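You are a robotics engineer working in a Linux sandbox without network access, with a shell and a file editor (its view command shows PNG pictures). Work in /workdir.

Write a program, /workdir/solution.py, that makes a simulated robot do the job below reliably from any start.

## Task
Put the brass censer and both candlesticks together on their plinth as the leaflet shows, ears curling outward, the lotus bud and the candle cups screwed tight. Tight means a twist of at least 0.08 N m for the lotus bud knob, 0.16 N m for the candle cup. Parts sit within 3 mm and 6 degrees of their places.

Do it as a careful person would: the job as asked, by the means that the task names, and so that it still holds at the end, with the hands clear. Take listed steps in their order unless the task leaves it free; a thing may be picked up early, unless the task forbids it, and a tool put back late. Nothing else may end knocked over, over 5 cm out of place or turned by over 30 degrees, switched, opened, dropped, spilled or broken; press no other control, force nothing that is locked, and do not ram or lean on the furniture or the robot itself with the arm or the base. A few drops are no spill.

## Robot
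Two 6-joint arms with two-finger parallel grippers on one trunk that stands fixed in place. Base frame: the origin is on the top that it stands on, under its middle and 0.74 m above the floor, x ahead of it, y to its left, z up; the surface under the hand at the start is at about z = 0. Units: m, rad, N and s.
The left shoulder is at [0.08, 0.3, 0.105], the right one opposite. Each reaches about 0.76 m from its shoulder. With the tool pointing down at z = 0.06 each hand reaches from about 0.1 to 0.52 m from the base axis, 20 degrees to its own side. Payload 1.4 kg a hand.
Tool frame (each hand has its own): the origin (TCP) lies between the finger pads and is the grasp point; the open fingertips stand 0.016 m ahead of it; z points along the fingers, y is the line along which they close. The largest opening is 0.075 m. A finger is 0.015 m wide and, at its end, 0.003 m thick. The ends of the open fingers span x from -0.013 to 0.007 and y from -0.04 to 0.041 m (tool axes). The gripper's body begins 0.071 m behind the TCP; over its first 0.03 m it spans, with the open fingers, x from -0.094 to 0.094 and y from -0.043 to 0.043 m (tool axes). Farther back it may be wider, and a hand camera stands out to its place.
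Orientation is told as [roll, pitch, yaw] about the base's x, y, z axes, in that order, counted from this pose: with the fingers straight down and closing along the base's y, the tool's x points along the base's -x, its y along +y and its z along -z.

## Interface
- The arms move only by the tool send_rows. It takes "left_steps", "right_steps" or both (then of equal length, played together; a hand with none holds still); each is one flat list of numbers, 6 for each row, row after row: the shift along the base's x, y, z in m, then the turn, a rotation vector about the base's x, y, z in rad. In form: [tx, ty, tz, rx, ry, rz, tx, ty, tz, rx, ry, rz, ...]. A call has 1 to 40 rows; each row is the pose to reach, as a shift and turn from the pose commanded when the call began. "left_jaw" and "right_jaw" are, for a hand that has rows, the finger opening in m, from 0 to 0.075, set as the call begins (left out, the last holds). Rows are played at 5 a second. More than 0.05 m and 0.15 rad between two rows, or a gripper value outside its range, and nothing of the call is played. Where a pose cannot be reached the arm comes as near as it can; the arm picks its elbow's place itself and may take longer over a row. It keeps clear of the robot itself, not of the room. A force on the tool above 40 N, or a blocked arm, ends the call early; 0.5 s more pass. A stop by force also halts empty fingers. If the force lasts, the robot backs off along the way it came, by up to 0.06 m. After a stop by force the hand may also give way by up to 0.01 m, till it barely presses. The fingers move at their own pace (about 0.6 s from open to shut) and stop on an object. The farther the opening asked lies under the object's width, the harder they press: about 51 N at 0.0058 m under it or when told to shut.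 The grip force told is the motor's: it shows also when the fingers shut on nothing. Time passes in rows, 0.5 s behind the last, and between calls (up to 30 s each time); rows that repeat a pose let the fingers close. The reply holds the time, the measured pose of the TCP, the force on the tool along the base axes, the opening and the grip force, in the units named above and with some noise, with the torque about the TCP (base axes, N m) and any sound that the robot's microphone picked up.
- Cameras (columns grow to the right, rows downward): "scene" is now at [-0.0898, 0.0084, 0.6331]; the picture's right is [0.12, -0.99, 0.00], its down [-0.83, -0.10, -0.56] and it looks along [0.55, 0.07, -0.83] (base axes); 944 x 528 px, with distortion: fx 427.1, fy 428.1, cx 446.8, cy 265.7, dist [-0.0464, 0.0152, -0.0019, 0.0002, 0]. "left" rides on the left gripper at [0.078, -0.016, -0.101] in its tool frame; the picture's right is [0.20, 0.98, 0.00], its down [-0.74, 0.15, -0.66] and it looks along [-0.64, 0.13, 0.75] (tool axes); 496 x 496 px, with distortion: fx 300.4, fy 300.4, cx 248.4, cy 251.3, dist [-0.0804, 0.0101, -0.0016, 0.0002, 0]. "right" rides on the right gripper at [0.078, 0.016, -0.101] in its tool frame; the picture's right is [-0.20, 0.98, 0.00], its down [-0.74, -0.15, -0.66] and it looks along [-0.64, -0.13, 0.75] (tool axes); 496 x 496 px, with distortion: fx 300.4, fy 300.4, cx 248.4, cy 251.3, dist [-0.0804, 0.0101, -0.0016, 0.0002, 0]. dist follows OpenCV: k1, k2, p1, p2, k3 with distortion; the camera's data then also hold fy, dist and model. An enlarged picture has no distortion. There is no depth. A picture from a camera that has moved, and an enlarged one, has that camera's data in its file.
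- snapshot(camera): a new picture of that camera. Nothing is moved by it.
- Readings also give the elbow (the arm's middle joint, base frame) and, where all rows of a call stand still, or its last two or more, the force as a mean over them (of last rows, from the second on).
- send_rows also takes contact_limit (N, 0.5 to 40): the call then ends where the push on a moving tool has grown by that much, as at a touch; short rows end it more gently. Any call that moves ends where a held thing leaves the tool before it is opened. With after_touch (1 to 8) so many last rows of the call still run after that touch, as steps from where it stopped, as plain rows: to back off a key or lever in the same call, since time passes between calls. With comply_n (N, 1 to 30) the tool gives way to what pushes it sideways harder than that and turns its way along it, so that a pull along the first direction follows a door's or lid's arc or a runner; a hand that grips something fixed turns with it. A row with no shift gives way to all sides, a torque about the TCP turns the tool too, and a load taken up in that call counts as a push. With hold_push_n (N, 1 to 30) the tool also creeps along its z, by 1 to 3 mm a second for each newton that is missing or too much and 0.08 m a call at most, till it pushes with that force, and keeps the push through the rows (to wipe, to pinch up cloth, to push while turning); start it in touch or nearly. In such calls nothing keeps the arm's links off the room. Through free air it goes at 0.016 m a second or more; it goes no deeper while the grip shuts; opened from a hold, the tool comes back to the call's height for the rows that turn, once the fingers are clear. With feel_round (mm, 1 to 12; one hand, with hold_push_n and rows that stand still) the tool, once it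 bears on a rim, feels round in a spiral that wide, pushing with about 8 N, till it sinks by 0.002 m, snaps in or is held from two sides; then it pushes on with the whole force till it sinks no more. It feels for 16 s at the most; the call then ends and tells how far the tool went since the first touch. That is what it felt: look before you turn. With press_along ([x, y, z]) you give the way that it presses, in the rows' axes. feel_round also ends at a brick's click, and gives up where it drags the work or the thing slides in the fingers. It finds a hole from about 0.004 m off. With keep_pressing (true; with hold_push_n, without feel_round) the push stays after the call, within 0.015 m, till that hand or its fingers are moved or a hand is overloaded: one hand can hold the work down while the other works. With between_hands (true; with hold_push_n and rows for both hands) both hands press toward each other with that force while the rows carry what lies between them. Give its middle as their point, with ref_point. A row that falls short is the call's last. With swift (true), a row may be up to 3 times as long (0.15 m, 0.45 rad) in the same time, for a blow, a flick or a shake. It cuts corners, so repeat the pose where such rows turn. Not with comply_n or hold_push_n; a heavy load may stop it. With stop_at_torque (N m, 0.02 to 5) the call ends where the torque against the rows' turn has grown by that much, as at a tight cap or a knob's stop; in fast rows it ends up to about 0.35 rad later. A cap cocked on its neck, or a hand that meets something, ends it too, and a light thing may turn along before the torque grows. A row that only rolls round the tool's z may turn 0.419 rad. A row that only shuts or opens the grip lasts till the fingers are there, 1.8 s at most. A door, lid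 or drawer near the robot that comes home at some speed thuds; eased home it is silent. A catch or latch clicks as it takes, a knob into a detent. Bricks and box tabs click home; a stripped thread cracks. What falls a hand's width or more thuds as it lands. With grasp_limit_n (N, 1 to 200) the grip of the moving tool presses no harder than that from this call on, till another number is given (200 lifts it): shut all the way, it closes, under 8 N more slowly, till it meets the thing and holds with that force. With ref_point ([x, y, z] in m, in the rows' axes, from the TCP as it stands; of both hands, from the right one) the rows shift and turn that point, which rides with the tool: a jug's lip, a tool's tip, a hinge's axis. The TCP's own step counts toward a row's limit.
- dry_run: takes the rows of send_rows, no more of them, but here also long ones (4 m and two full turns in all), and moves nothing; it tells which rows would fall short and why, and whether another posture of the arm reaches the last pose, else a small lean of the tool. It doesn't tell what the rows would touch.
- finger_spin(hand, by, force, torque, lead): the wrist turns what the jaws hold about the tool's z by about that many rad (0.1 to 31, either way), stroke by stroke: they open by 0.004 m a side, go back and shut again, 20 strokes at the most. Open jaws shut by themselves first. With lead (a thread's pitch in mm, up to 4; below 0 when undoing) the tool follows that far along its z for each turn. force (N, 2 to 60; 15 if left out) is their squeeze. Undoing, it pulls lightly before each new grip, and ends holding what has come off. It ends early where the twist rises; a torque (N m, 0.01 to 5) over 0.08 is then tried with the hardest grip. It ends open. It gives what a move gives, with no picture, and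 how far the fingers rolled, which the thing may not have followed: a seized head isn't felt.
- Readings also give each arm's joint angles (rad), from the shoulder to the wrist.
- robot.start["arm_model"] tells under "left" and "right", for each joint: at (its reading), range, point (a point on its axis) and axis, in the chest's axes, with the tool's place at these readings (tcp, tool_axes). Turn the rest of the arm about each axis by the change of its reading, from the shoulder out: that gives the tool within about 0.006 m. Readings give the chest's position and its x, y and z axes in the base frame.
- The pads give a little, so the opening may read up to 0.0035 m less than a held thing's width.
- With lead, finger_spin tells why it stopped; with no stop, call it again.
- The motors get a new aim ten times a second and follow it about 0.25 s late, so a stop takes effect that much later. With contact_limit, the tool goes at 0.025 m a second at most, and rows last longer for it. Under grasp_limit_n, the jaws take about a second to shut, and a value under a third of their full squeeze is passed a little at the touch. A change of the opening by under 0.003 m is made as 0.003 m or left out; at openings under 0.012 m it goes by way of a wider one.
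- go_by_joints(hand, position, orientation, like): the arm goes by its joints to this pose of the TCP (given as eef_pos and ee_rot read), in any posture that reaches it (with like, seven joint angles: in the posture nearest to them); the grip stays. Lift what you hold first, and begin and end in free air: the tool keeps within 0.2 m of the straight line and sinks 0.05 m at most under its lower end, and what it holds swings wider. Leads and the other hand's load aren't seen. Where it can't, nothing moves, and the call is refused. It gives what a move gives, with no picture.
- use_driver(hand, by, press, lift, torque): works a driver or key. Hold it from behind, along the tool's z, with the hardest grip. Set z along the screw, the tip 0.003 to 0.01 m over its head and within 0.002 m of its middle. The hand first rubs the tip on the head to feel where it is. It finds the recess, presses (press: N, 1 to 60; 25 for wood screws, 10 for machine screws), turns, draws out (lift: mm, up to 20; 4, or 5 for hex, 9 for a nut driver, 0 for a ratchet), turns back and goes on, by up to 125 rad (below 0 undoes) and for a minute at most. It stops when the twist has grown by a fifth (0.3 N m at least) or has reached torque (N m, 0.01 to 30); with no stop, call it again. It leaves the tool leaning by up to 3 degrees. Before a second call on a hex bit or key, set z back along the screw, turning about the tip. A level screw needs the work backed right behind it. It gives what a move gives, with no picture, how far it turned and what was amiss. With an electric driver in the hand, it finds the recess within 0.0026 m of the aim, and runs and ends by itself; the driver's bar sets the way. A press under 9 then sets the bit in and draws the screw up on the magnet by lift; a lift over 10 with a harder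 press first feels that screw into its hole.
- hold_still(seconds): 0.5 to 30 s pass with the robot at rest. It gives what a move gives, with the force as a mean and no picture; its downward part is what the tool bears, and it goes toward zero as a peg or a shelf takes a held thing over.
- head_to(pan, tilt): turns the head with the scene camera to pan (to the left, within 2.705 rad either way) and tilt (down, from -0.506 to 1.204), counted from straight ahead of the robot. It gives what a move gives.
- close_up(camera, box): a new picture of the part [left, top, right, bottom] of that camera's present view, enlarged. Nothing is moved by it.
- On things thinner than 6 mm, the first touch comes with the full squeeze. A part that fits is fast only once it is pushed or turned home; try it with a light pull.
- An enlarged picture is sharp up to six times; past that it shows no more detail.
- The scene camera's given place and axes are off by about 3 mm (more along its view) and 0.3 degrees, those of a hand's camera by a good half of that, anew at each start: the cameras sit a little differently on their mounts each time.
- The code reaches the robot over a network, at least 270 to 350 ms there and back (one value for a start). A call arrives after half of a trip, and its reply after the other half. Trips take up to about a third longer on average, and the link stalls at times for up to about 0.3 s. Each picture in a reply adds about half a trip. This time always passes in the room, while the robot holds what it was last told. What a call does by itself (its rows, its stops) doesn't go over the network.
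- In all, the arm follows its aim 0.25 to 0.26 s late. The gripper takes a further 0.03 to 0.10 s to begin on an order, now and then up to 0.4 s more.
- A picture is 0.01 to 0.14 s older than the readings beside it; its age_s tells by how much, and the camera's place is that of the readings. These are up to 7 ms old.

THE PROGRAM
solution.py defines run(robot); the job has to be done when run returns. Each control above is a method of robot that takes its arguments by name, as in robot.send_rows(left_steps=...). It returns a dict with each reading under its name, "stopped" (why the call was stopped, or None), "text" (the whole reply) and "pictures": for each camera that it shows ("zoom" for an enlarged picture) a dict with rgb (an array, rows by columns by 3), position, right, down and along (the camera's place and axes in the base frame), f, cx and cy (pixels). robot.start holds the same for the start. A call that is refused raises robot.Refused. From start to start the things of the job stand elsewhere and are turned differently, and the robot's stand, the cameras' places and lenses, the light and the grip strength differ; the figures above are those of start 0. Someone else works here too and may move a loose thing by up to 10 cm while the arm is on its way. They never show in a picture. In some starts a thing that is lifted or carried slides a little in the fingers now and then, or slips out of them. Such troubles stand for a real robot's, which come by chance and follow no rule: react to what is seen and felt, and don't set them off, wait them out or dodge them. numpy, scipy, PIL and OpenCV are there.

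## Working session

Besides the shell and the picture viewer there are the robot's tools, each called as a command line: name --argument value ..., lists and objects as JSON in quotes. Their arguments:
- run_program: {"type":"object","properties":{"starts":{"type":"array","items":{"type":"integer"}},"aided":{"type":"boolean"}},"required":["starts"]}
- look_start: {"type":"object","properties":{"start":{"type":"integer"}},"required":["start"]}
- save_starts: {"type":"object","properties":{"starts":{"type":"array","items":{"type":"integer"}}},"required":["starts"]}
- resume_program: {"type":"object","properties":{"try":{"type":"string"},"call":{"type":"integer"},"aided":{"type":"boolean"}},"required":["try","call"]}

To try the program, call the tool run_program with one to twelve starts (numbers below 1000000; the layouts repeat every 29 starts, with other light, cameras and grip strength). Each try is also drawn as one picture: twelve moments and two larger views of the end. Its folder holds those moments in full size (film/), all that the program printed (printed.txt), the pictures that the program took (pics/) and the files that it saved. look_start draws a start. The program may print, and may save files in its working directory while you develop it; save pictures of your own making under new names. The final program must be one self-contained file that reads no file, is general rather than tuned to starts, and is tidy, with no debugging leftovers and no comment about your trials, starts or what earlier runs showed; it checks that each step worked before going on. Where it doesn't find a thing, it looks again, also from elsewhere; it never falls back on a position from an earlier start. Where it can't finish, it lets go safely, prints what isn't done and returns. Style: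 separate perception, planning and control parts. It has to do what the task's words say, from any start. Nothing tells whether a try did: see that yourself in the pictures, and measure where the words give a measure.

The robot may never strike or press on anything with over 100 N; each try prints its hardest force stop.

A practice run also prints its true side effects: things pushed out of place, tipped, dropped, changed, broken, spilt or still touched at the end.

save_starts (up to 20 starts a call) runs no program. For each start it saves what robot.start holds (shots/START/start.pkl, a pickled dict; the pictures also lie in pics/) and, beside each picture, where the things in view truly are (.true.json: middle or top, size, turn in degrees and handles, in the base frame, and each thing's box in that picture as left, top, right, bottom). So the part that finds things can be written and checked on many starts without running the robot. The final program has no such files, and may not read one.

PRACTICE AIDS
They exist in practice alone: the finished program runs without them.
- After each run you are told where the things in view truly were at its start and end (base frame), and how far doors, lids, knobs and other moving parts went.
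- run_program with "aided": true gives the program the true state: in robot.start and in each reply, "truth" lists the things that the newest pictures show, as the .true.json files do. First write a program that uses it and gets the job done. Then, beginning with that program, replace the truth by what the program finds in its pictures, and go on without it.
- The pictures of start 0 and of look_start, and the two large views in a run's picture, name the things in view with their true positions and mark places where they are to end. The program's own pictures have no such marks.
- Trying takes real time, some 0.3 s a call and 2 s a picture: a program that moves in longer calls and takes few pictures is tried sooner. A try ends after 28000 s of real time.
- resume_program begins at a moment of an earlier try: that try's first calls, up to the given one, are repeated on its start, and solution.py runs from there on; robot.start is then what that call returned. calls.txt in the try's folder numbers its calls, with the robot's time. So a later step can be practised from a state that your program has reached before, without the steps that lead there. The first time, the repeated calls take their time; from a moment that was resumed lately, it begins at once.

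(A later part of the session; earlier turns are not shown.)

```bash
cd /workdir && sed -n 255,297p src/70_look.py; cat src/75_hands.py
```

```text
        return apply(seat.raised(seat.entry - 0.02), [(x, y, 0) for x in (-span, span) for y in (-span, span)])

    def measure_grip(self, seat=None, sides=()):
        """Measures how the gripped part sits in the hand, and with it the seat that it is near."""
        grip = self.scene.grip
        part, tool = grip.part, self.driver.pose(grip.side)
        part.pose = tool @ grip.pose
        views = self.zooms([grip.side, *sides], np.r_[part.box, self.around(seat)] if seat else part.box)
        guide, members = self.guide(seat) if seat else (None, [])
        slid = [(0, 0)] + list(itertools.product((0, 5 * MM, 10 * MM), (0, -12 * DEG, 12 * DEG, -25 * DEG, 25 * DEG)))[1:]
        tries = []
        for drop, swing in slid:
            pivot = make_pose(tool[:3, :3], apply(part.pose, grip.hold.point))
            pose = shift(z=-drop) @ pivot @ turn(1, swing) @ inverse(pivot) @ part.pose
            bodies = [Body(part.shape, pose, doubt_at(spread(2, 1, 2, 1.5, 4, 1.5), pivot, pose[:3, 3]))]
            bodies += [copy.copy(guide)] if seat else []
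            tries.append((bodies, self.fit(bodies, views, [part] + members, tag="grip")))
            if bodies[0].support > SURE - 0.05 * (len(tries) == 1):
                break
        bodies, views = max(tries, key=lambda fit: fit[0][0].support + 0.05 * (fit is tries[0]))
        if bodies[0].support < LIKELY - 0.1:
            raise Trouble(f"the {part.shape.name} cannot be made out in the hand")
        self.driver.adopt(views)
        part.pose = bodies[0].pose
        grip.pose = inverse(self.driver.pose(grip.side)) @ part.pose
        if seat:
            self.note_guide(seat, bodies[1])

    def sight_offered(self, side):
        """The gripped part as the other hand sees it."""
        part = self.scene.grip.part
        probe = Body(part.shape, part.pose, spread(1.5, 1.5, 1.5, 0.5, 0.5, 0.5))
        views = self.fit([probe], self.zooms([side], part.box), [part], 6 * MM, "offered")
        if probe.support < LIKELY:
            raise Trouble(f"the {side} hand does not see the {part.shape.name}")
        self.driver.adopt(views)
        return probe

    def note_guide(self, seat, guide):
        """Shifts and turns what a seat is on to where it was seen."""
        if guide.support < LIKELY - 0.15:
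            raise Trouble(f"the {seat.base.shape.name} is not where it was")
        mouth = seat.raised(seat.entry)
# =============================================================================
# Control: taking, seating and screwing
# =============================================================================

class Hands:
    """The work at the parts. engaged tells which hands are at one, with the hold that each uses."""

    STAND_OFF = 0.12
    LIGHT_PRESS, FIRM_PRESS = 3.0, 16.0
    TAPS = np.array([(0, 0), (0, 0), (0.8, 0), (-0.8, 0), (0, 0.8), (0, -0.8)]) * MM

    def __init__(self, driver, scene, mover, lookout, planner):
        self.driver, self.scene, self.mover, self.lookout, self.planner = driver, scene, mover, lookout, planner
        self.engaged, self.free_height = {}, None

    def glide(self, side, pose, *arguments, **options):
        self.mover.check(side, self.driver.glide(side, pose, *arguments, **options))

    def approach(self, side, tool, jaw=None):
        """Takes a hand to a pose, and looks from a way off whether things still stand as known."""
        arm = self.driver.arms[side]
        route = self.mover.route(side, arm.solve(tool, 0.0, self.driver.payload[side]), jaw or 0.0)
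        far = np.flatnonzero(norm(arm.forward(route)[:, :3, 3] - tool[:3, 3]) > self.STAND_OFF)
        pause = min(far[-1] + 1, len(route) - 1) if len(far) else 0
        if pause:
            self.mover.follow(side, route[:pause], jaw and min(jaw, self.driver.width(side)))
        if self.lookout.review(side, tool[:3, 3]):
            raise Trouble("things have been moved")
        self.mover.follow(side, route[pause:], jaw)

    def enter(self, grasp, tool):
        """Brings the open fingers around a part from in front of it."""
        side = grasp.side
        if norm(apply(inverse(tool), self.driver.pose(side)[:3, 3])[:2]) > 5 * MM:
            self.glide(side, tool @ shift(z=-BACK_OFF))
        self.engaged[side] = grasp.hold
        self.glide(side, tool @ shift(z=-12 * MM))
        self.glide(side, tool, 0.006)

    def check_width(self, side, hold, name):
        log("  shut", self.driver.width(side), self.driver.readings[side + "_gripper_force"])  #D
        if abs(self.driver.width(side) + MM - hold.width) > 4.5 * MM:
            raise Trouble(f"the fingers have not shut on the {name}")

    def shut_on(self, part, grasp):
        """Grips a measured part; returns the grip."""
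        side, tool = grasp.side, part.pose @ grasp.pose
        self.enter(grasp, tool)
        log("  at grasp", mm(difference(self.driver.pose(side), tool)))  #D
        pose = inverse(self.driver.pose(side)) @ part.pose
        self.mover.check(side, self.driver.set_jaw(side, 0.0))
        self.check_width(side, grasp.hold, part.shape.name)
        pose[1, 3] -= apply(pose, grasp.hold.point)[1]
        self.driver.load_point[side] = apply(pose, part.shape.centre)
        return Grip(side, part, grasp.hold, pose)

    def open_and_leave(self, side):
        """Takes all force off a part, opens the fingers, and backs off along them."""
        here, hold = self.driver.pose(side), self.engaged.pop(side)
        self.driver.trim[side] = np.zeros(6)
        self.driver.glide(side, here, learn=False, payload=0.0)
        self.driver.set_jaw(side, hold.opening)
        arm = self.driver.arms[side]
        ways = here @ np.array([shift(z=-share * BACK_OFF) for share in (1, 0.75, 0.5, 0.25, 0)])
        self.glide(side, ways[np.argmax(arm.margin(arm.solve(ways)) > 0)], learn=False)

    def get_clear(self):
        """Takes the hands away from the parts that they are at; a gripped part is lifted free."""
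        for side in list(self.engaged):
            if self.mover.grip(side):
                here = self.driver.pose(side)
                del self.engaged[side]
                self.glide(side, shift(z=max(self.free_height - here[2, 3], 0)) @ here, 0.006,
                           payload=self.scene.grip.part.shape.mass)
            else:
                self.open_and_leave(side)

    def take(self, move):
        """Picks a loose part up."""
        part, grasp, side = move.part, move.grasp, move.grasp.side
        self.mover.park(OTHER[side])
        self.approach(side, part.pose @ grasp.pose @ shift(z=-BACK_OFF), grasp.hold.opening)
        self.lookout.locate(part, side)
        spot, tool = self.planner.source(part), part.pose @ grasp.pose
        if not np.isfinite(spot.costs(self.driver.arms[side], grasp.hold, tool[None], strict=0.4)[0]):
            raise Trouble(f"the {part.shape.name} needs another grasp")
        self.planner.shunned.append(tool)
        if not self.driver.can_reach(side, [tool, shift(z=spot.rise) @ tool]):
            raise Trouble(f"the {side} hand does not get at the {part.shape.name} this way")
        grip = self.shut_on(part, grasp)
        self.scene.forget(part)
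        self.scene.grip, self.free_height = grip, tool[2, 3] + spot.rise
        self.glide(side, shift(z=spot.rise) @ tool, 0.008, payload=part.shape.mass)
        del self.engaged[side]
        self.planner.shunned.pop()
        log("  lifted", mm(difference(self.driver.pose(side), shift(z=spot.rise) @ tool)), self.driver.width(side))  #D
        self.lookout.measure_grip()
        log("  centre", side, (apply(grip.pose, grasp.hold.point) / MM).round(1))  #D

    def hand_over(self, handover):
        """Passes the gripped part to the other hand."""
        giver, taking, part = self.scene.grip.side, handover.taking, self.scene.grip.part
        self.mover.park(taking.side)
        self.mover.travel(giver, self.driver.arms[giver].solve(handover.tool))
        self.lookout.measure_grip()
        before = self.driver.arms[taking.side].solve(part.pose @ taking.pose @ shift(z=-BACK_OFF))
        self.mover.travel(taking.side, before, taking.hold.opening)
        probe = self.lookout.sight_offered(taking.side)
        grip = self.shut_on(probe, taking)
        self.engaged[giver], grip.part = self.scene.grip.hold, part
        self.scene.grip = grip
        del self.engaged[taking.side]
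        self.glide(taking.side, self.driver.pose(taking.side), learn=False, payload=part.shape.mass)
        self.open_and_leave(giver)
        self.mover.park(giver)
        self.lookout.measure_grip()

    def put(self, seat, spin, sweep):
        """Brings the gripped part to a seat, lowers it home, and lets it go."""
        grip, side = self.scene.grip, self.scene.grip.side
        arm = self.driver.arms[side]

        def tool(height, aside=(0, 0)):
            return seat.raised(height) @ shift(*aside) @ turn(2, spin) @ inverse(grip.pose)

        arrivals = np.array([tool(seat.entry + height) for height in (26 * MM, 20 * MM, 14 * MM, HOVER)])
        self.mover.park(OTHER[side])
        q = arm.solve(arrivals)
        roomy = (arm.margin(q) > JOINT_MARGIN) & (self.mover.gaps(side, np.nan_to_num(q)) > LEAST_GAP)
        self.approach(side, arrivals[np.argmax(roomy) if roomy.any() else -1])
        self.lookout.measure_grip(seat if seat.base else None)
        if not np.isfinite(self.planner.target(seat).costs(arm, grip.hold, tool(0)[None], strict=0.2)[0]):
            raise Trouble(f"the {seat.shape.name} has shifted in the fingers")
        self.engaged[side], self.free_height = grip.hold, tool(seat.entry + HOVER)[2, 3]
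        for aside in self.TAPS:
            if seat.base:
                self.line_up(seat, functools.partial(tool, aside=aside))
            if self.lower(seat, functools.partial(tool, aside=aside)):
                break
            self.glide(side, tool(seat.entry + 5 * MM), 0.006, learn=False, payload=seat.shape.mass)
        else:
            raise Trouble(f"the {seat.shape.name} does not go into its seat")
        grip.part.pose = self.driver.pose(side) @ grip.pose
        self.scene.fill(seat, grip.part)
        seat.tight = False
        if seat.twist:
            self.turn(seat, Grasp(side, grip.hold, inverse(grip.pose)), spin, spin - sweep, self.LIGHT_PRESS)
        self.open_and_leave(side)
        if seat.base:
            self.lookout.inspect(seat, [side])
        else:
            self.lookout.locate(grip.part, side)

    def line_up(self, seat, tool):
        """Holds the gripped part just over its seat, until the pictures show it in line."""
        grip, side = self.scene.grip, self.scene.grip.side

        def miss():
            return difference(self.driver.pose(side) @ grip.pose, tool(seat.entry) @ grip.pose)

        self.glide(side, tool(seat.entry + 6 * MM), 0.004)
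        for _ in range(4):
            for height in (4 * MM, 2.5 * MM, 2.5 * MM, 2.5 * MM, 2.5 * MM):
                if miss()[2] < 4.5 * MM and norm(miss()[:2]) < 0.6 * MM:
                    break
                self.glide(side, tool(seat.entry + height), 0.004)
                log("   settle", mm(miss()))  #D
            self.lookout.measure_grip(seat)
            log("  miss", mm(miss()), self.driver.width(side))  #D
            if norm(miss()[:2]) < 0.8 * MM and norm(miss()[3:]) < 1.5 * DEG:
                return

    def lower(self, seat, tool):
        """Lowers the gripped part. Returns whether it went home."""
        grip, side = self.scene.grip, self.scene.grip.side
        home = THREAD * (seat.twist > 0)

        def height():
            return (self.driver.pose(side) @ grip.pose)[2, 3] - seat.pose[2, 3]

        for stage in np.arange(seat.entry - 7 * MM, 5 * MM, -30 * MM):
            self.glide(side, tool(stage), 0.003 if stage > seat.entry - 0.01 else 0.006, learn=False)
            log("  down", round(stage / MM), mm(difference(self.driver.pose(side), tool(stage))))  #D
            if height() > stage + 4.5 * MM:
                return False
        self.glide(side, tool(home - 2 * MM), 0.004, learn=False, payload=-0.1, late=True)
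        log("  home", mm(difference(self.driver.pose(side), tool(home))), self.driver.readings[side + "_wrist_force"])  #D
        return height() < home + 2.5 * MM or not seat.base

    def stroke_poses(self, seat, grasp, azimuths):
        return seat.raised(seat.error(seat.part)[1]) @ turn(2, azimuths) @ grasp.pose

    def turn(self, seat, grasp, begin, end, press, limit=None):
        """Shuts on a screwed part and turns it clockwise, pressing down.

        With a limit (N m) the turn ends where the twist reaches it. Returns whether it did.
        """
        side, load = grasp.side, -press / GRAVITY
        self.driver.load_point[side] = apply(inverse(grasp.pose), grasp.hold.point)
        start = self.stroke_poses(seat, grasp, np.full(6, begin))
        loads = np.interp(range(6), (2, 5), (self.driver.payload[side], load))
        self.mover.check(side, self.driver.trace(side, start, loads, jaw=0.0))
        self.check_width(side, grasp.hold, seat.shape.name)
        azimuths = np.linspace(begin, end, int((begin - end) / (0.05 if limit else 0.125)) + 2)[1:]
        stopped = self.driver.trace(side, self.stroke_poses(seat, grasp, azimuths), stop_at_torque=limit or 0.7)
        local = inverse(seat.pose) @ self.driver.pose(side) @ inverse(grasp.pose)
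        log("  turn", press, limit, round(begin / DEG), round(end / DEG), round(wrap(yaw_of(local) - end) / DEG), (local[:3, 3] / MM).round(1), round(lean_of(local) / DEG, 1), stopped, self.driver.readings[side + "_wrist_force"], self.driver.readings[side + "_moment"], self.driver.width(side))  #D
        turned = wrap(begin - yaw_of(local))
        sunk = min(max(turned, 0) / (2 * np.pi) * PITCH, max(seat.error(seat.part)[1], 0))
        seat.part.pose = seat.part.pose @ shift(z=-sunk)
        if stopped and not (limit and "torque" in stopped):
            self.mover.check(side, stopped)
        return bool(stopped) and turned < 25 * DEG

    def come_round(self, seat, stroke, azimuth):
        """Lets a screwed part go, and takes the open hand around it to an azimuth."""
        grasp, side = stroke.grasp, stroke.grasp.side
        middle = (stroke.begin + stroke.end) / 2
        now = middle + wrap(yaw_of(inverse(seat.pose) @ self.driver.pose(side) @ inverse(grasp.pose)) - middle)
        if self.driver.payload[side]:
            loads = np.linspace(self.driver.payload[side], 0, 3)[1:]
            self.mover.check(side, self.driver.trace(side, self.stroke_poses(seat, grasp, np.full(2, now)), loads))
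        azimuths = np.r_[[now] * 3, np.linspace(now, azimuth, int(abs(azimuth - now) / 0.13) + 2)[1:], azimuth]
        self.mover.check(side, self.driver.trace(side, self.stroke_poses(seat, grasp, azimuths), jaw=grasp.hold.opening))

    def engage(self, seat, press, longest):
        """Brings open fingers around a screwed part. Returns the stroke that they are to make."""
        stroke = self.planner.stroke(seat, press, longest)
        if stroke is None:
            raise Trouble(f"no hand can turn the {seat.shape.name}")
        grasp, side = stroke.grasp, stroke.grasp.side
        log("STROKE", side, press, round(np.arccos(-grasp.pose[2, 2]) / DEG), (np.array([stroke.entry, stroke.begin, stroke.end]) / DEG).round(), round(stroke.cost, 1))  #D
        self.mover.park(OTHER[side])
        self.approach(side, self.stroke_poses(seat, grasp, stroke.entry) @ shift(z=-BACK_OFF), grasp.hold.opening)
        self.lookout.inspect(seat, [side])
        tool = self.stroke_poses(seat, grasp, stroke.entry)
        self.planner.shunned.append(tool)
        self.enter(grasp, tool)
        return stroke

    def disengage(self, seat, stroke):
        self.come_round(seat, stroke, stroke.entry)
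        self.open_and_leave(stroke.grasp.side)
        self.planner.shunned.pop()

    def run_down(self, seat):
        """Screws a part down lightly, until it is seen to sit on its base."""
        stroke = self.engage(seat, self.LIGHT_PRESS, 10)
        each, idle = (stroke.begin - stroke.end) / (2 * np.pi) * PITCH, 0
        while (height := seat.error(seat.part)[1]) > 0.5 * MM and idle < 2:
            count = int(min(6, np.ceil(height / each)))
            for _ in range(count):
                self.come_round(seat, stroke, stroke.begin)
                self.turn(seat, stroke.grasp, stroke.begin, stroke.end, self.LIGHT_PRESS * (1 + idle))
            self.come_round(seat, stroke, stroke.entry)
            self.lookout.inspect(seat, [stroke.grasp.side])
            idle += height - seat.error(seat.part)[1] < 0.3 * count * each
        self.disengage(seat, stroke)
        if height > THREAD - MM:
            self.scene.fill(Seat(seat.shape), seat.part)
        if height > 1.5 * MM:
            raise Trouble(f"the {seat.shape.name} does not screw down")

    def tighten(self, seat):
        """Screws a part home, pressing so that what it sits on bears the twist, until that is felt twice."""
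        if seat.error(seat.part)[1] > 0.8 * MM:
            self.run_down(seat)
        stroke, felt = self.engage(seat, self.FIRM_PRESS, 5), 0
        for _ in range(12):
            self.come_round(seat, stroke, stroke.begin)
            held = self.turn(seat, stroke.grasp, stroke.begin, stroke.end, self.FIRM_PRESS, 1.3 * seat.twist)
            felt = felt + 1 if held else 0
            if felt == 2:
                self.come_round(seat, stroke, stroke.begin)
                self.turn(seat, stroke.grasp, stroke.begin, stroke.end, self.FIRM_PRESS, 2.2 * seat.twist)
                break
        self.disengage(seat, stroke)
        self.lookout.inspect(seat, [stroke.grasp.side])
        seat.tight = felt == 2 and seat.error(seat.part)[1] < 1.2 * MM
        if not seat.tight:
            raise Trouble(f"the {seat.shape.name} is not felt to be tight")
```

```bash
cd /workdir && cat src/21_parts.py src/23_scene.py src/56_planner.py
```

```text
def rounded_board(length, width, bottom, top, radius, count):
    """A board with rounded edges, in count pieces along x."""
    layers = ((0, 2, 1), (2, 0, 1), (2, 2, 0), (0.85, 0.85, 0.42))
    corners = np.concatenate([block(length - a * radius, width - b * radius, (bottom + c * radius, top - c * radius))[0].corners
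                              for a, b, c in layers])
    cuts = np.linspace(-length / 2, length / 2, count + 1) * MM
    return [Piece(np.c_[np.clip(corners[:, 0], *span), corners[:, 1:]], "wood") for span in zip(cuts, cuts[1:])]


PLINTH_TOP = 20.5 * MM
RING_OFFSET = 131.7 * MM
SOCKET_OFFSET = 52.5 * MM
THREAD, PITCH = 6.2 * MM, 1 * MM

PLINTH = Shape("plinth", rounded_board(360, 110, 8, 20.5, 2.3, 7) + block(334, 70, (20.5, 25), "wood", None), np.pi)
STAND = Shape("censer stand",
              block(80, 56, (0, 7.5)) + block(66.8, 44.6, (7.5, 12.5))
              + lathe([(20.4, 12.5), (13.3, 22), (12, 28), (13.9, 36), (22, 43), (22, 45)]) + block(23.8, 13.4, (45, 55)),
              np.pi, 0.37, [Hold((0, 0, 44), 44, 13)])
BOWL = Shape("censer bowl",
             block(37, 31, (0, 10))
             + lathe([(21, 10), (27.1, 15), (35.8, 20), (42.4, 31), (43.5, 38), (42.6, 47), (35.4, 58), (25, 65)], give=0.02)
             + lathe([(27.9, 65), (27.9, 75)]) + block((43, 61.4), 15.7, (28, 51.5)) + block((-61.4, -43), 15.7, (28, 51.5)),
             np.pi, 0.55, [Hold((0, 0, 70), 55.8, 3.5)])
LID = Shape("censer lid",
            lathe([(23, 0), (23, 7), (28.5, 7), (28.5, 15)])
            + lathe([(28.5, 15), (24.6, 20.4), (19.3, 26.4), (14.9, 30.3), (10, 32)], give=0.02)
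            + lathe([(10, 32), (10, 35), (3, 35), (3, 42), (2, 43)]),
            0, 0.15, [Hold((0, 0, 11), 57, 4)])
KNOB = Shape("lotus bud",
             lathe([(10.5, 0), (10.5, 3), (7, 6), (7, 9)])
             + lathe([(7, 9), (11.4, 14), (12, 19), (10.2, 27), (5, 35), (0.9, 40)], give=0.04),
             0, 0.05, [Hold((0, 0, 18), 24, 8)])
EAR = Shape("censer ear",
            block(9.5, 8, (0, 23.5)) + disc(20.2, 75.8, 9.5, 8)
            + bar([(-4.8, 23.5, 4.8, 23.5), (-3, 36, 8.2, 37), (-5, 52, 7.6, 51), (-3.6, 63, 9.7, 59),
                   (0.3, 72.5, 12.4, 64), (7, 79.2, 15, 65.9), (14.5, 84, 18, 67.5)], 7.6),
            2 * np.pi, 0.06,
            [Hold((2.4, 0, 36), 8, 7, 180), Hold((2, 0, 55), 8, 9, 180), Hold((20, 0, 75.5), 10, 8, 180),
             Hold((2, 0, 38), 12.5, 5, 180, 90, 0.3), Hold((1.5, 0, 49), 13, 6, 180, 90, 0.2),
             Hold((1.5, 0, 49), 13, 2.5, 180, 90, 0.6)])
FOOT = Shape("candlestick foot",
             lathe([(29.2, 0), (29.2, 6.2), (11.4, 24.5), (11.4, 35.7)])
             + lathe([(3, 35.7), (3, 147), (2, 148)], "steel"),
             0, 0.27, [Hold((0, 0, z), 6, 12) for z in (70, 100, 125)] + [Hold((0, 0, 30), 23, 4, cost=0.5)])
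STEM = Shape("fluted stem",
             lathe([(13.5, 0), (13.5, 3), (10.2, 5.8)])
             + lathe([(10.2, 5.8), (16.5, 12), (17.8, 18), (17.4, 24), (14.6, 31), (9.4, 40.8)], give=0.03)
             + lathe([(9.4, 40.8), (9.4, 44.4), (12, 47), (12, 50)]),
             0, 0.16, [Hold((0, 0, 48.5), 24, 9), Hold((0, 0, 20), 35.6, 7, cost=0.6)])
PAN = Shape("drip pan", lathe([(12, 0), (40, 3.3), (40, 5), (11.5, 5), (11.5, 16)]),
            0, 0.15, [Hold((0, 0, 11), 23, 4)])
NECK = Shape("plain neck",
             lathe([(12.5, 0), (12.5, 3), (8.5, 6), (8.5, 16), (11.5, 19), (8.5, 22), (8.5, 32), (12.5, 35), (12.5, 38)]),
             0, 0.08, [Hold((0, 0, 36.5), 25, 13), Hold((0, 0, 21), 24, 7, cost=0.6)])
CUP = Shape("candle cup", lathe([(11.5, 0), (11.5, 3), (9, 5), (9, 8.5), (13.5, 13.5), (13.7, 28), (17, 32), (17, 34)]),
            0, 0.08, [Hold((0, 0, 33), 34, 12), Hold((0, 0, 26), 33, 7, cost=0.6)])
EAR_POST = Shape("ear block", block(56, 32, (0, 5), "wood") + block(25, 24, (5, 26), "wood"), np.pi)
POST = Shape("camera post", lathe([(66, 0), (66, 34)], "robot", None, 12)
             + block((-76, 41), 82, (30, 700), "robot", None))
PARTS = (STAND, BOWL, LID, KNOB, EAR, FOOT, STEM, PAN, NECK, CUP)


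# =============================================================================
# Models: the state of the work
# =============================================================================

class Body:
    """A shape at a pose, with the covariance of that pose."""

    def __init__(self, shape, pose, doubt=None):
        self.shape, self.pose, self.doubt = shape, pose, doubt
        self.shown = self.support = self.evidence = 0.0

    @property
    def middle(self):
        return apply(self.pose, self.shape.middle)

    @property
    def box(self):
        return apply(self.pose, self.shape.box)


class Seat:
    """A place for a part: on the part in a base seat, or with no base on the table.

    entry is how far the part goes into or onto its base. twist (N m) is how tight it is screwed.
    """

    def __init__(self, shape, base=None, offset=np.eye(4), entry=0.0, twist=0.0):
        self.shape, self.base, self.offset, self.entry, self.twist = shape, base, offset, entry, twist
        self.part, self.tight = None, False

    @property
    def pose(self):
        return self.raised(0.0)

    def raised(self, height):
        return (self.base.part.pose if self.base else np.eye(4)) @ shift(z=height) @ self.offset

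    @property
    def done(self):
        return self.part is not None and (self.tight or not self.twist)

    def rests_on(self, other):
        return self is other or (self.base is not None and self.base.rests_on(other))

    def error(self, part):
        """How far a part is from this seat: sideways, in height, and in angle."""
        local = inverse(self.pose) @ part.pose
        period = self.shape.period
        yaw = abs((yaw_of(local) + period / 2) % period - period / 2) if period else 0.0
        return norm(local[:2, 3]), local[2, 3], max(lean_of(local), yaw)

    def takes(self, part):
        """Whether a part sits here; a screwed one may still be at the start of its thread."""
        aside, height, angle = self.error(part)
        upright = lean_of(part.pose) < (2.2 if self.base.shape is PLINTH else 5) * DEG
        return aside < 4 * MM and -3 * MM < height < 2.2 * MM + THREAD * (self.twist > 0) and angle < 6 * DEG and upright


def leaflet_steps(plinth):
    """The seats of the finished set, in the steps that the leaflet shows."""
    feet = [Seat(FOOT, plinth, shift(sign * RING_OFFSET, 0, PLINTH_TOP), 5 * MM) for sign in (-1, 1)]
    stand = Seat(STAND, plinth, shift(z=PLINTH_TOP), 5 * MM)
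    bowl = Seat(BOWL, stand, shift(z=45 * MM), 10 * MM)
    lid = Seat(LID, bowl, shift(z=68 * MM), 7 * MM)
    knob = Seat(KNOB, lid, shift(z=35 * MM), 8 * MM, twist=0.08)
    ears = [Seat(EAR, bowl, turn(2, side) @ shift(SOCKET_OFFSET, 0, 29.5 * MM), 22 * MM) for side in (0, np.pi)]
    on_rods = [[Seat(shape, foot, shift(z=height * MM), FOOT.high[2] - height * MM, twist) for foot in feet]
               for shape, height, twist in ((STEM, 35.7, 0), (PAN, 85.7, 0), (NECK, 101.7, 0), (CUP, 139.7, 0.16))]
    return [[stand], feet, [bowl], [lid], [knob], ears] + on_rods


class Grip:
    """A part in one hand: the hold that it is gripped by, and its pose in the tool's frame."""

    def __init__(self, side, part, hold, pose):
        self.side, self.part, self.hold, self.pose = side, part, hold, pose


class Scene:
    """What is known of the things on the table."""

    def __init__(self):
        self.plinth = Seat(PLINTH)
        self.steps = leaflet_steps(self.plinth)
        self.seats = sum(self.steps, [])
        self.loose, self.fixtures, self.grip = [], [], None
        self.table = None

    def note_table(self):
        """Takes the area between the things found and the robot's stand as sure to be table."""
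        points = [body.middle[:2] for body in self.things()] + [(0, 0.3), (0, -0.3)]
        self.table = ConvexHull(points).equations

    def parts(self):
        """All parts that are known, wherever they are."""
        return self.loose + [seat.part for seat in self.seats if seat.part] + ([self.grip.part] if self.grip else [])

    def things(self, without=()):
        """Everything known that stands on the table."""
        bodies = self.loose + self.fixtures + [seat.part for seat in [self.plinth] + self.seats if seat.part]
        return [body for body in bodies if body not in without]

    def shortage(self, shape):
        return sum(seat.shape is shape for seat in self.seats) - sum(part.shape is shape for part in self.parts())

    def missing(self):
        return [shape for shape in PARTS if self.shortage(shape) > 0]

    def floor(self):
        """How high a hand has to stay for parts whose places are not known."""
        return max((shape.high[2] for shape in self.missing()), default=0.0)

    def pending(self):
        """The unfinished seats of the first unfinished step."""
        steps = ([seat for seat in step if not seat.done] for step in self.steps)
        return next((step for step in steps if step), [])

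    def stack(self, base):
        """The parts in a seat and on top of it."""
        return [seat.part for seat in [self.plinth] + self.seats if seat.part and seat.rests_on(base)]

    def carry(self, seat, change):
        """Moves a seat's part by a change in the base frame, with the censer or candlestick that it belongs to."""
        root = seat
        while root.base not in (None, self.plinth):
            root = root.base
        for part in self.stack(root):
            part.pose = nudge(part.pose, difference(change @ part.pose, part.pose))

    def fill(self, seat, part):
        """Notes that a part sits in a seat."""
        self.forget(part)
        if seat.base is None:
            self.loose.append(part)
            return
        local = inverse(seat.pose) @ part.pose
        play = local[:2, 3] * (seat.base is self.plinth)
        seat.part, part.pose = part, seat.pose @ standing(*play, max(local[2, 3], 0) * (seat.twist > 0), yaw_of(local))

    def forget(self, part):
        """Notes that a part, and all that sat on it, is no longer where it was."""
        self.loose = [body for body in self.loose if body is not part]
        if self.grip and self.grip.part is part:
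            self.grip = None
        for base in [seat for seat in self.seats if seat.part is part]:
            for seat in self.seats:
                if seat.rests_on(base):
                    seat.part = None


# =============================================================================
# Planning: the next move
# =============================================================================

def parked(arm):
    """Joint angles with the hand out to its side, above all parts."""
    heading = 1.3 * arm.sign
    return arm.backward(tool_pose([*arm.base[:2] + 0.34 * turn(2, heading)[:2, 0], 0.27], heading, 0.7))


def best_lookout(arm, lens, mount, eye, places, weights, scene, rng):
    """The raised posture in which the head (at eye) and the hand's camera see the most weight of places.

    Returns that weight, the posture, and the middle of what the head sees.
    """
    q = rng.uniform([-2.2, -1.2, 0.8, 0, 0.3, -1.9], [2.2, 0.9, 2.9, 1.45, 2.8, 1.9], (6000, 6))
    tools = arm.forward(q)
    q = q[(abs(tools[:, 2, 3] - scene.floor() - 0.1) < 0.06) & (tools[:, 2, 2] < -0.5) & (tools[:, 0, 3] > 0)][:400]
    q = q[clearance(arm, q, WIDE_OPEN, scene.things(), floor=scene.floor()) > 0.025][:150]
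    lens, choices = copy.copy(lens), [(0.0, parked(arm), places[weights.argmax()])]
    for angles in q:
        frames = arm.true_frames(angles)
        bodies, lens.pose = robot_bodies(arm.side, frames, WIDE_OPEN), frames[6] @ mount
        by_head = weights * ~hidden(eye, places, bodies, 8 * MM)
        seen = np.maximum(0.7 * by_head, weights * well_seen(lens, places, bodies[3:])).sum()
        choices.append((seen, angles, np.average(places, 0, by_head + 1e-9)))
    return max(choices, key=lambda choice: choice[0])


class Move:
    """A part is taken with a grasp, to go to a seat; with no seat, to lie better."""

    def __init__(self, part, grasp, seat):
        self.part, self.grasp, self.seat, self.tries = part, grasp, seat, 0


class Planner:
    """Chooses which part goes next, with which hand and grasp, and by what way."""

    def __init__(self, arms, scene, rng):
        self.arms, self.scene, self.rng, self.shunned = arms, scene, rng, []

    def spot(self, shape, pose, rise, without=(), **details):
        others = {OTHER[side]: robot_bodies(side, arm.frames(parked(arm)), WIDE_OPEN)
                  for side, arm in self.arms.items()}
        return Spot(shape, pose, rise, self.scene.things(without), others, shunned=self.shunned, **details)

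    def source(self, part):
        spot = self.spot(part.shape, part.pose, 35 * MM, [part], part=part)
        spot.rise = max([spot.rise] + [body.box[:, 2].max() - part.pose[2, 3] + HOVER for body in spot.brushed])
        return spot

    def target(self, seat, without=()):
        return self.spot(seat.shape, seat.pose, seat.entry + HOVER, without, seat=seat)

    def next_move(self, seats):
        """The first move toward filling one of the seats, which all take the same shape."""
        parts = [part for part in self.scene.loose if part.shape is seats[0].shape]
        sources = [self.source(part) for part in parts]
        pairs = list(itertools.product(sources, [self.target(seat, parts) for seat in seats]))
        direct = {pair: direct_grasp(self.arms, *pair) for pair in pairs}
        cost = {(a, b): direct[a, b].cost if direct[a, b] else 20 + 5 * norm(a.pose[:3, 3] - b.pose[:3, 3])
                for a, b in pairs}

        def with_twin(pair):
            return 1.001 * cost[pair] + sum(cost[other] for other in pairs if not set(other) & set(pair))

        for source, target in sorted(pairs, key=with_twin):
            if direct[source, target]:
                return Move(source.part, direct[source, target], target.seat)
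            move = self.by_relay(source, target) or self.by_handover(source, target)
            if move:
                return move
        grasps = [(grasp, source) for source in sources for arm in self.arms.values() for grasp in source.grasps(arm)]
        if not grasps:
            raise Trouble(f"no hand can get at the {seats[0].shape.name}")
        grasp, source = min(grasps, key=lambda choice: choice[0].cost + self.rng.uniform(0, 2))
        return Move(source.part, grasp, None)

    def by_relay(self, source, target):
        """A move to a place on the table where the part stands and can be gripped anew."""
        if source.shape is EAR:
            return None
        users = [[arm for arm in self.arms.values() if np.isfinite(spot.table(arm)).any()] for spot in (source, target)]
        best = None
        for place in self.free_places(source.part, users)[:10] if all(users) else ():
            for rest in source.shape.turned(np.eye(4), 60 * DEG):
                seat = Seat(source.shape, offset=shift(*place) @ rest)
                first = direct_grasp(self.arms, source, self.target(seat, [source.part]))
                second = first and direct_grasp(self.arms, self.spot(source.shape, seat.pose, 35 * MM, [source.part]),
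                                                target)
                if second:
                    first.cost += second.cost
                    if cheapest([best and best.grasp, first]) is first:
                        best = Move(source.part, first, seat)
            if best and best.grasp.cost < 8:
                break
        return best

    def by_handover(self, source, target):
        handover = cheapest([best_handover(self.arms, source.grasps(self.arms[side]),
                                           target.grasps(self.arms[OTHER[side]]),
                                           self.scene.things([source.part]), self.rng) for side in SIDES])
        return handover and Move(source.part, handover.giving, target.seat)

    def handover(self, grip, seat):
        """A handover of the gripped part to a grasp that can seat it; None if there is none."""
        takings = self.target(seat).grasps(self.arms[OTHER[grip.side]])
        return best_handover(self.arms, [Grasp(grip.side, grip.hold, inverse(grip.pose))], takings,
                             self.scene.things(), self.rng)

    def free_places(self, part, users):
        """Places on the table with room for a part, well apart; first those handy to an arm of each group."""
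        places = level_grid((0.05, 0.52), (-0.7, 0.7), 0.02, 0.0).reshape(-1, 3)
        places = places[(places[:, :2] @ self.scene.table[:, :2].T + self.scene.table[:, 2]).max(1) < 0]
        room = np.min([body.shape.distance(apply(inverse(body.pose), places + 0.015 * UP))
                       for body in self.scene.things([part]) + [POST_BODY]], 0) - part.shape.high[0]
        costs = (0.03 / np.maximum(room, MM)) ** 2
        for arms in users:
            costs += np.min([((norm(places[:, :2] - arm.base[:2]) - 0.35) / 0.15) ** 4 for arm in arms], 0)
        chosen = []
        for index in np.argsort(costs):
            if room[index] > 0.012 and all(norm(places[index] - other) > 0.05 for other in chosen):
                chosen.append(places[index])
        return chosen

    def place_to_rest(self, grip):
        """A seat on the table where the gripped part can be left."""
        shape, arm = grip.part.shape, self.arms[grip.side]
        places = self.free_places(grip.part, [[arm], [arm], [self.arms[OTHER[grip.side]]]])[:12]
        lowest = sorted(shape.rests, key=lambda rest: apply(rest, shape.centre)[2])[:2]
        for rest, place in itertools.product([np.eye(4)] * (shape is not EAR) + lowest, places):
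            for pose in self.rng.permutation(shape.turned(rest, 30 * DEG)):
                seat = Seat(shape, offset=shift(*place) @ pose)
                room = gaps_between([(seat.pose[None], shape.clusters[0], 0.0)], self.scene.things())[0]
                if room > 0.01 and self.target(seat).spin_for(arm, grip):
                    return seat
        raise Trouble(f"there is no place to set the {shape.name} down")

    def stroke(self, seat, press, longest):
        spot = self.spot(seat.shape, seat.pose, 0.0, [seat.part])
        return cheapest([best_stroke(arm, spot, press, longest) for arm in self.arms.values()])
```

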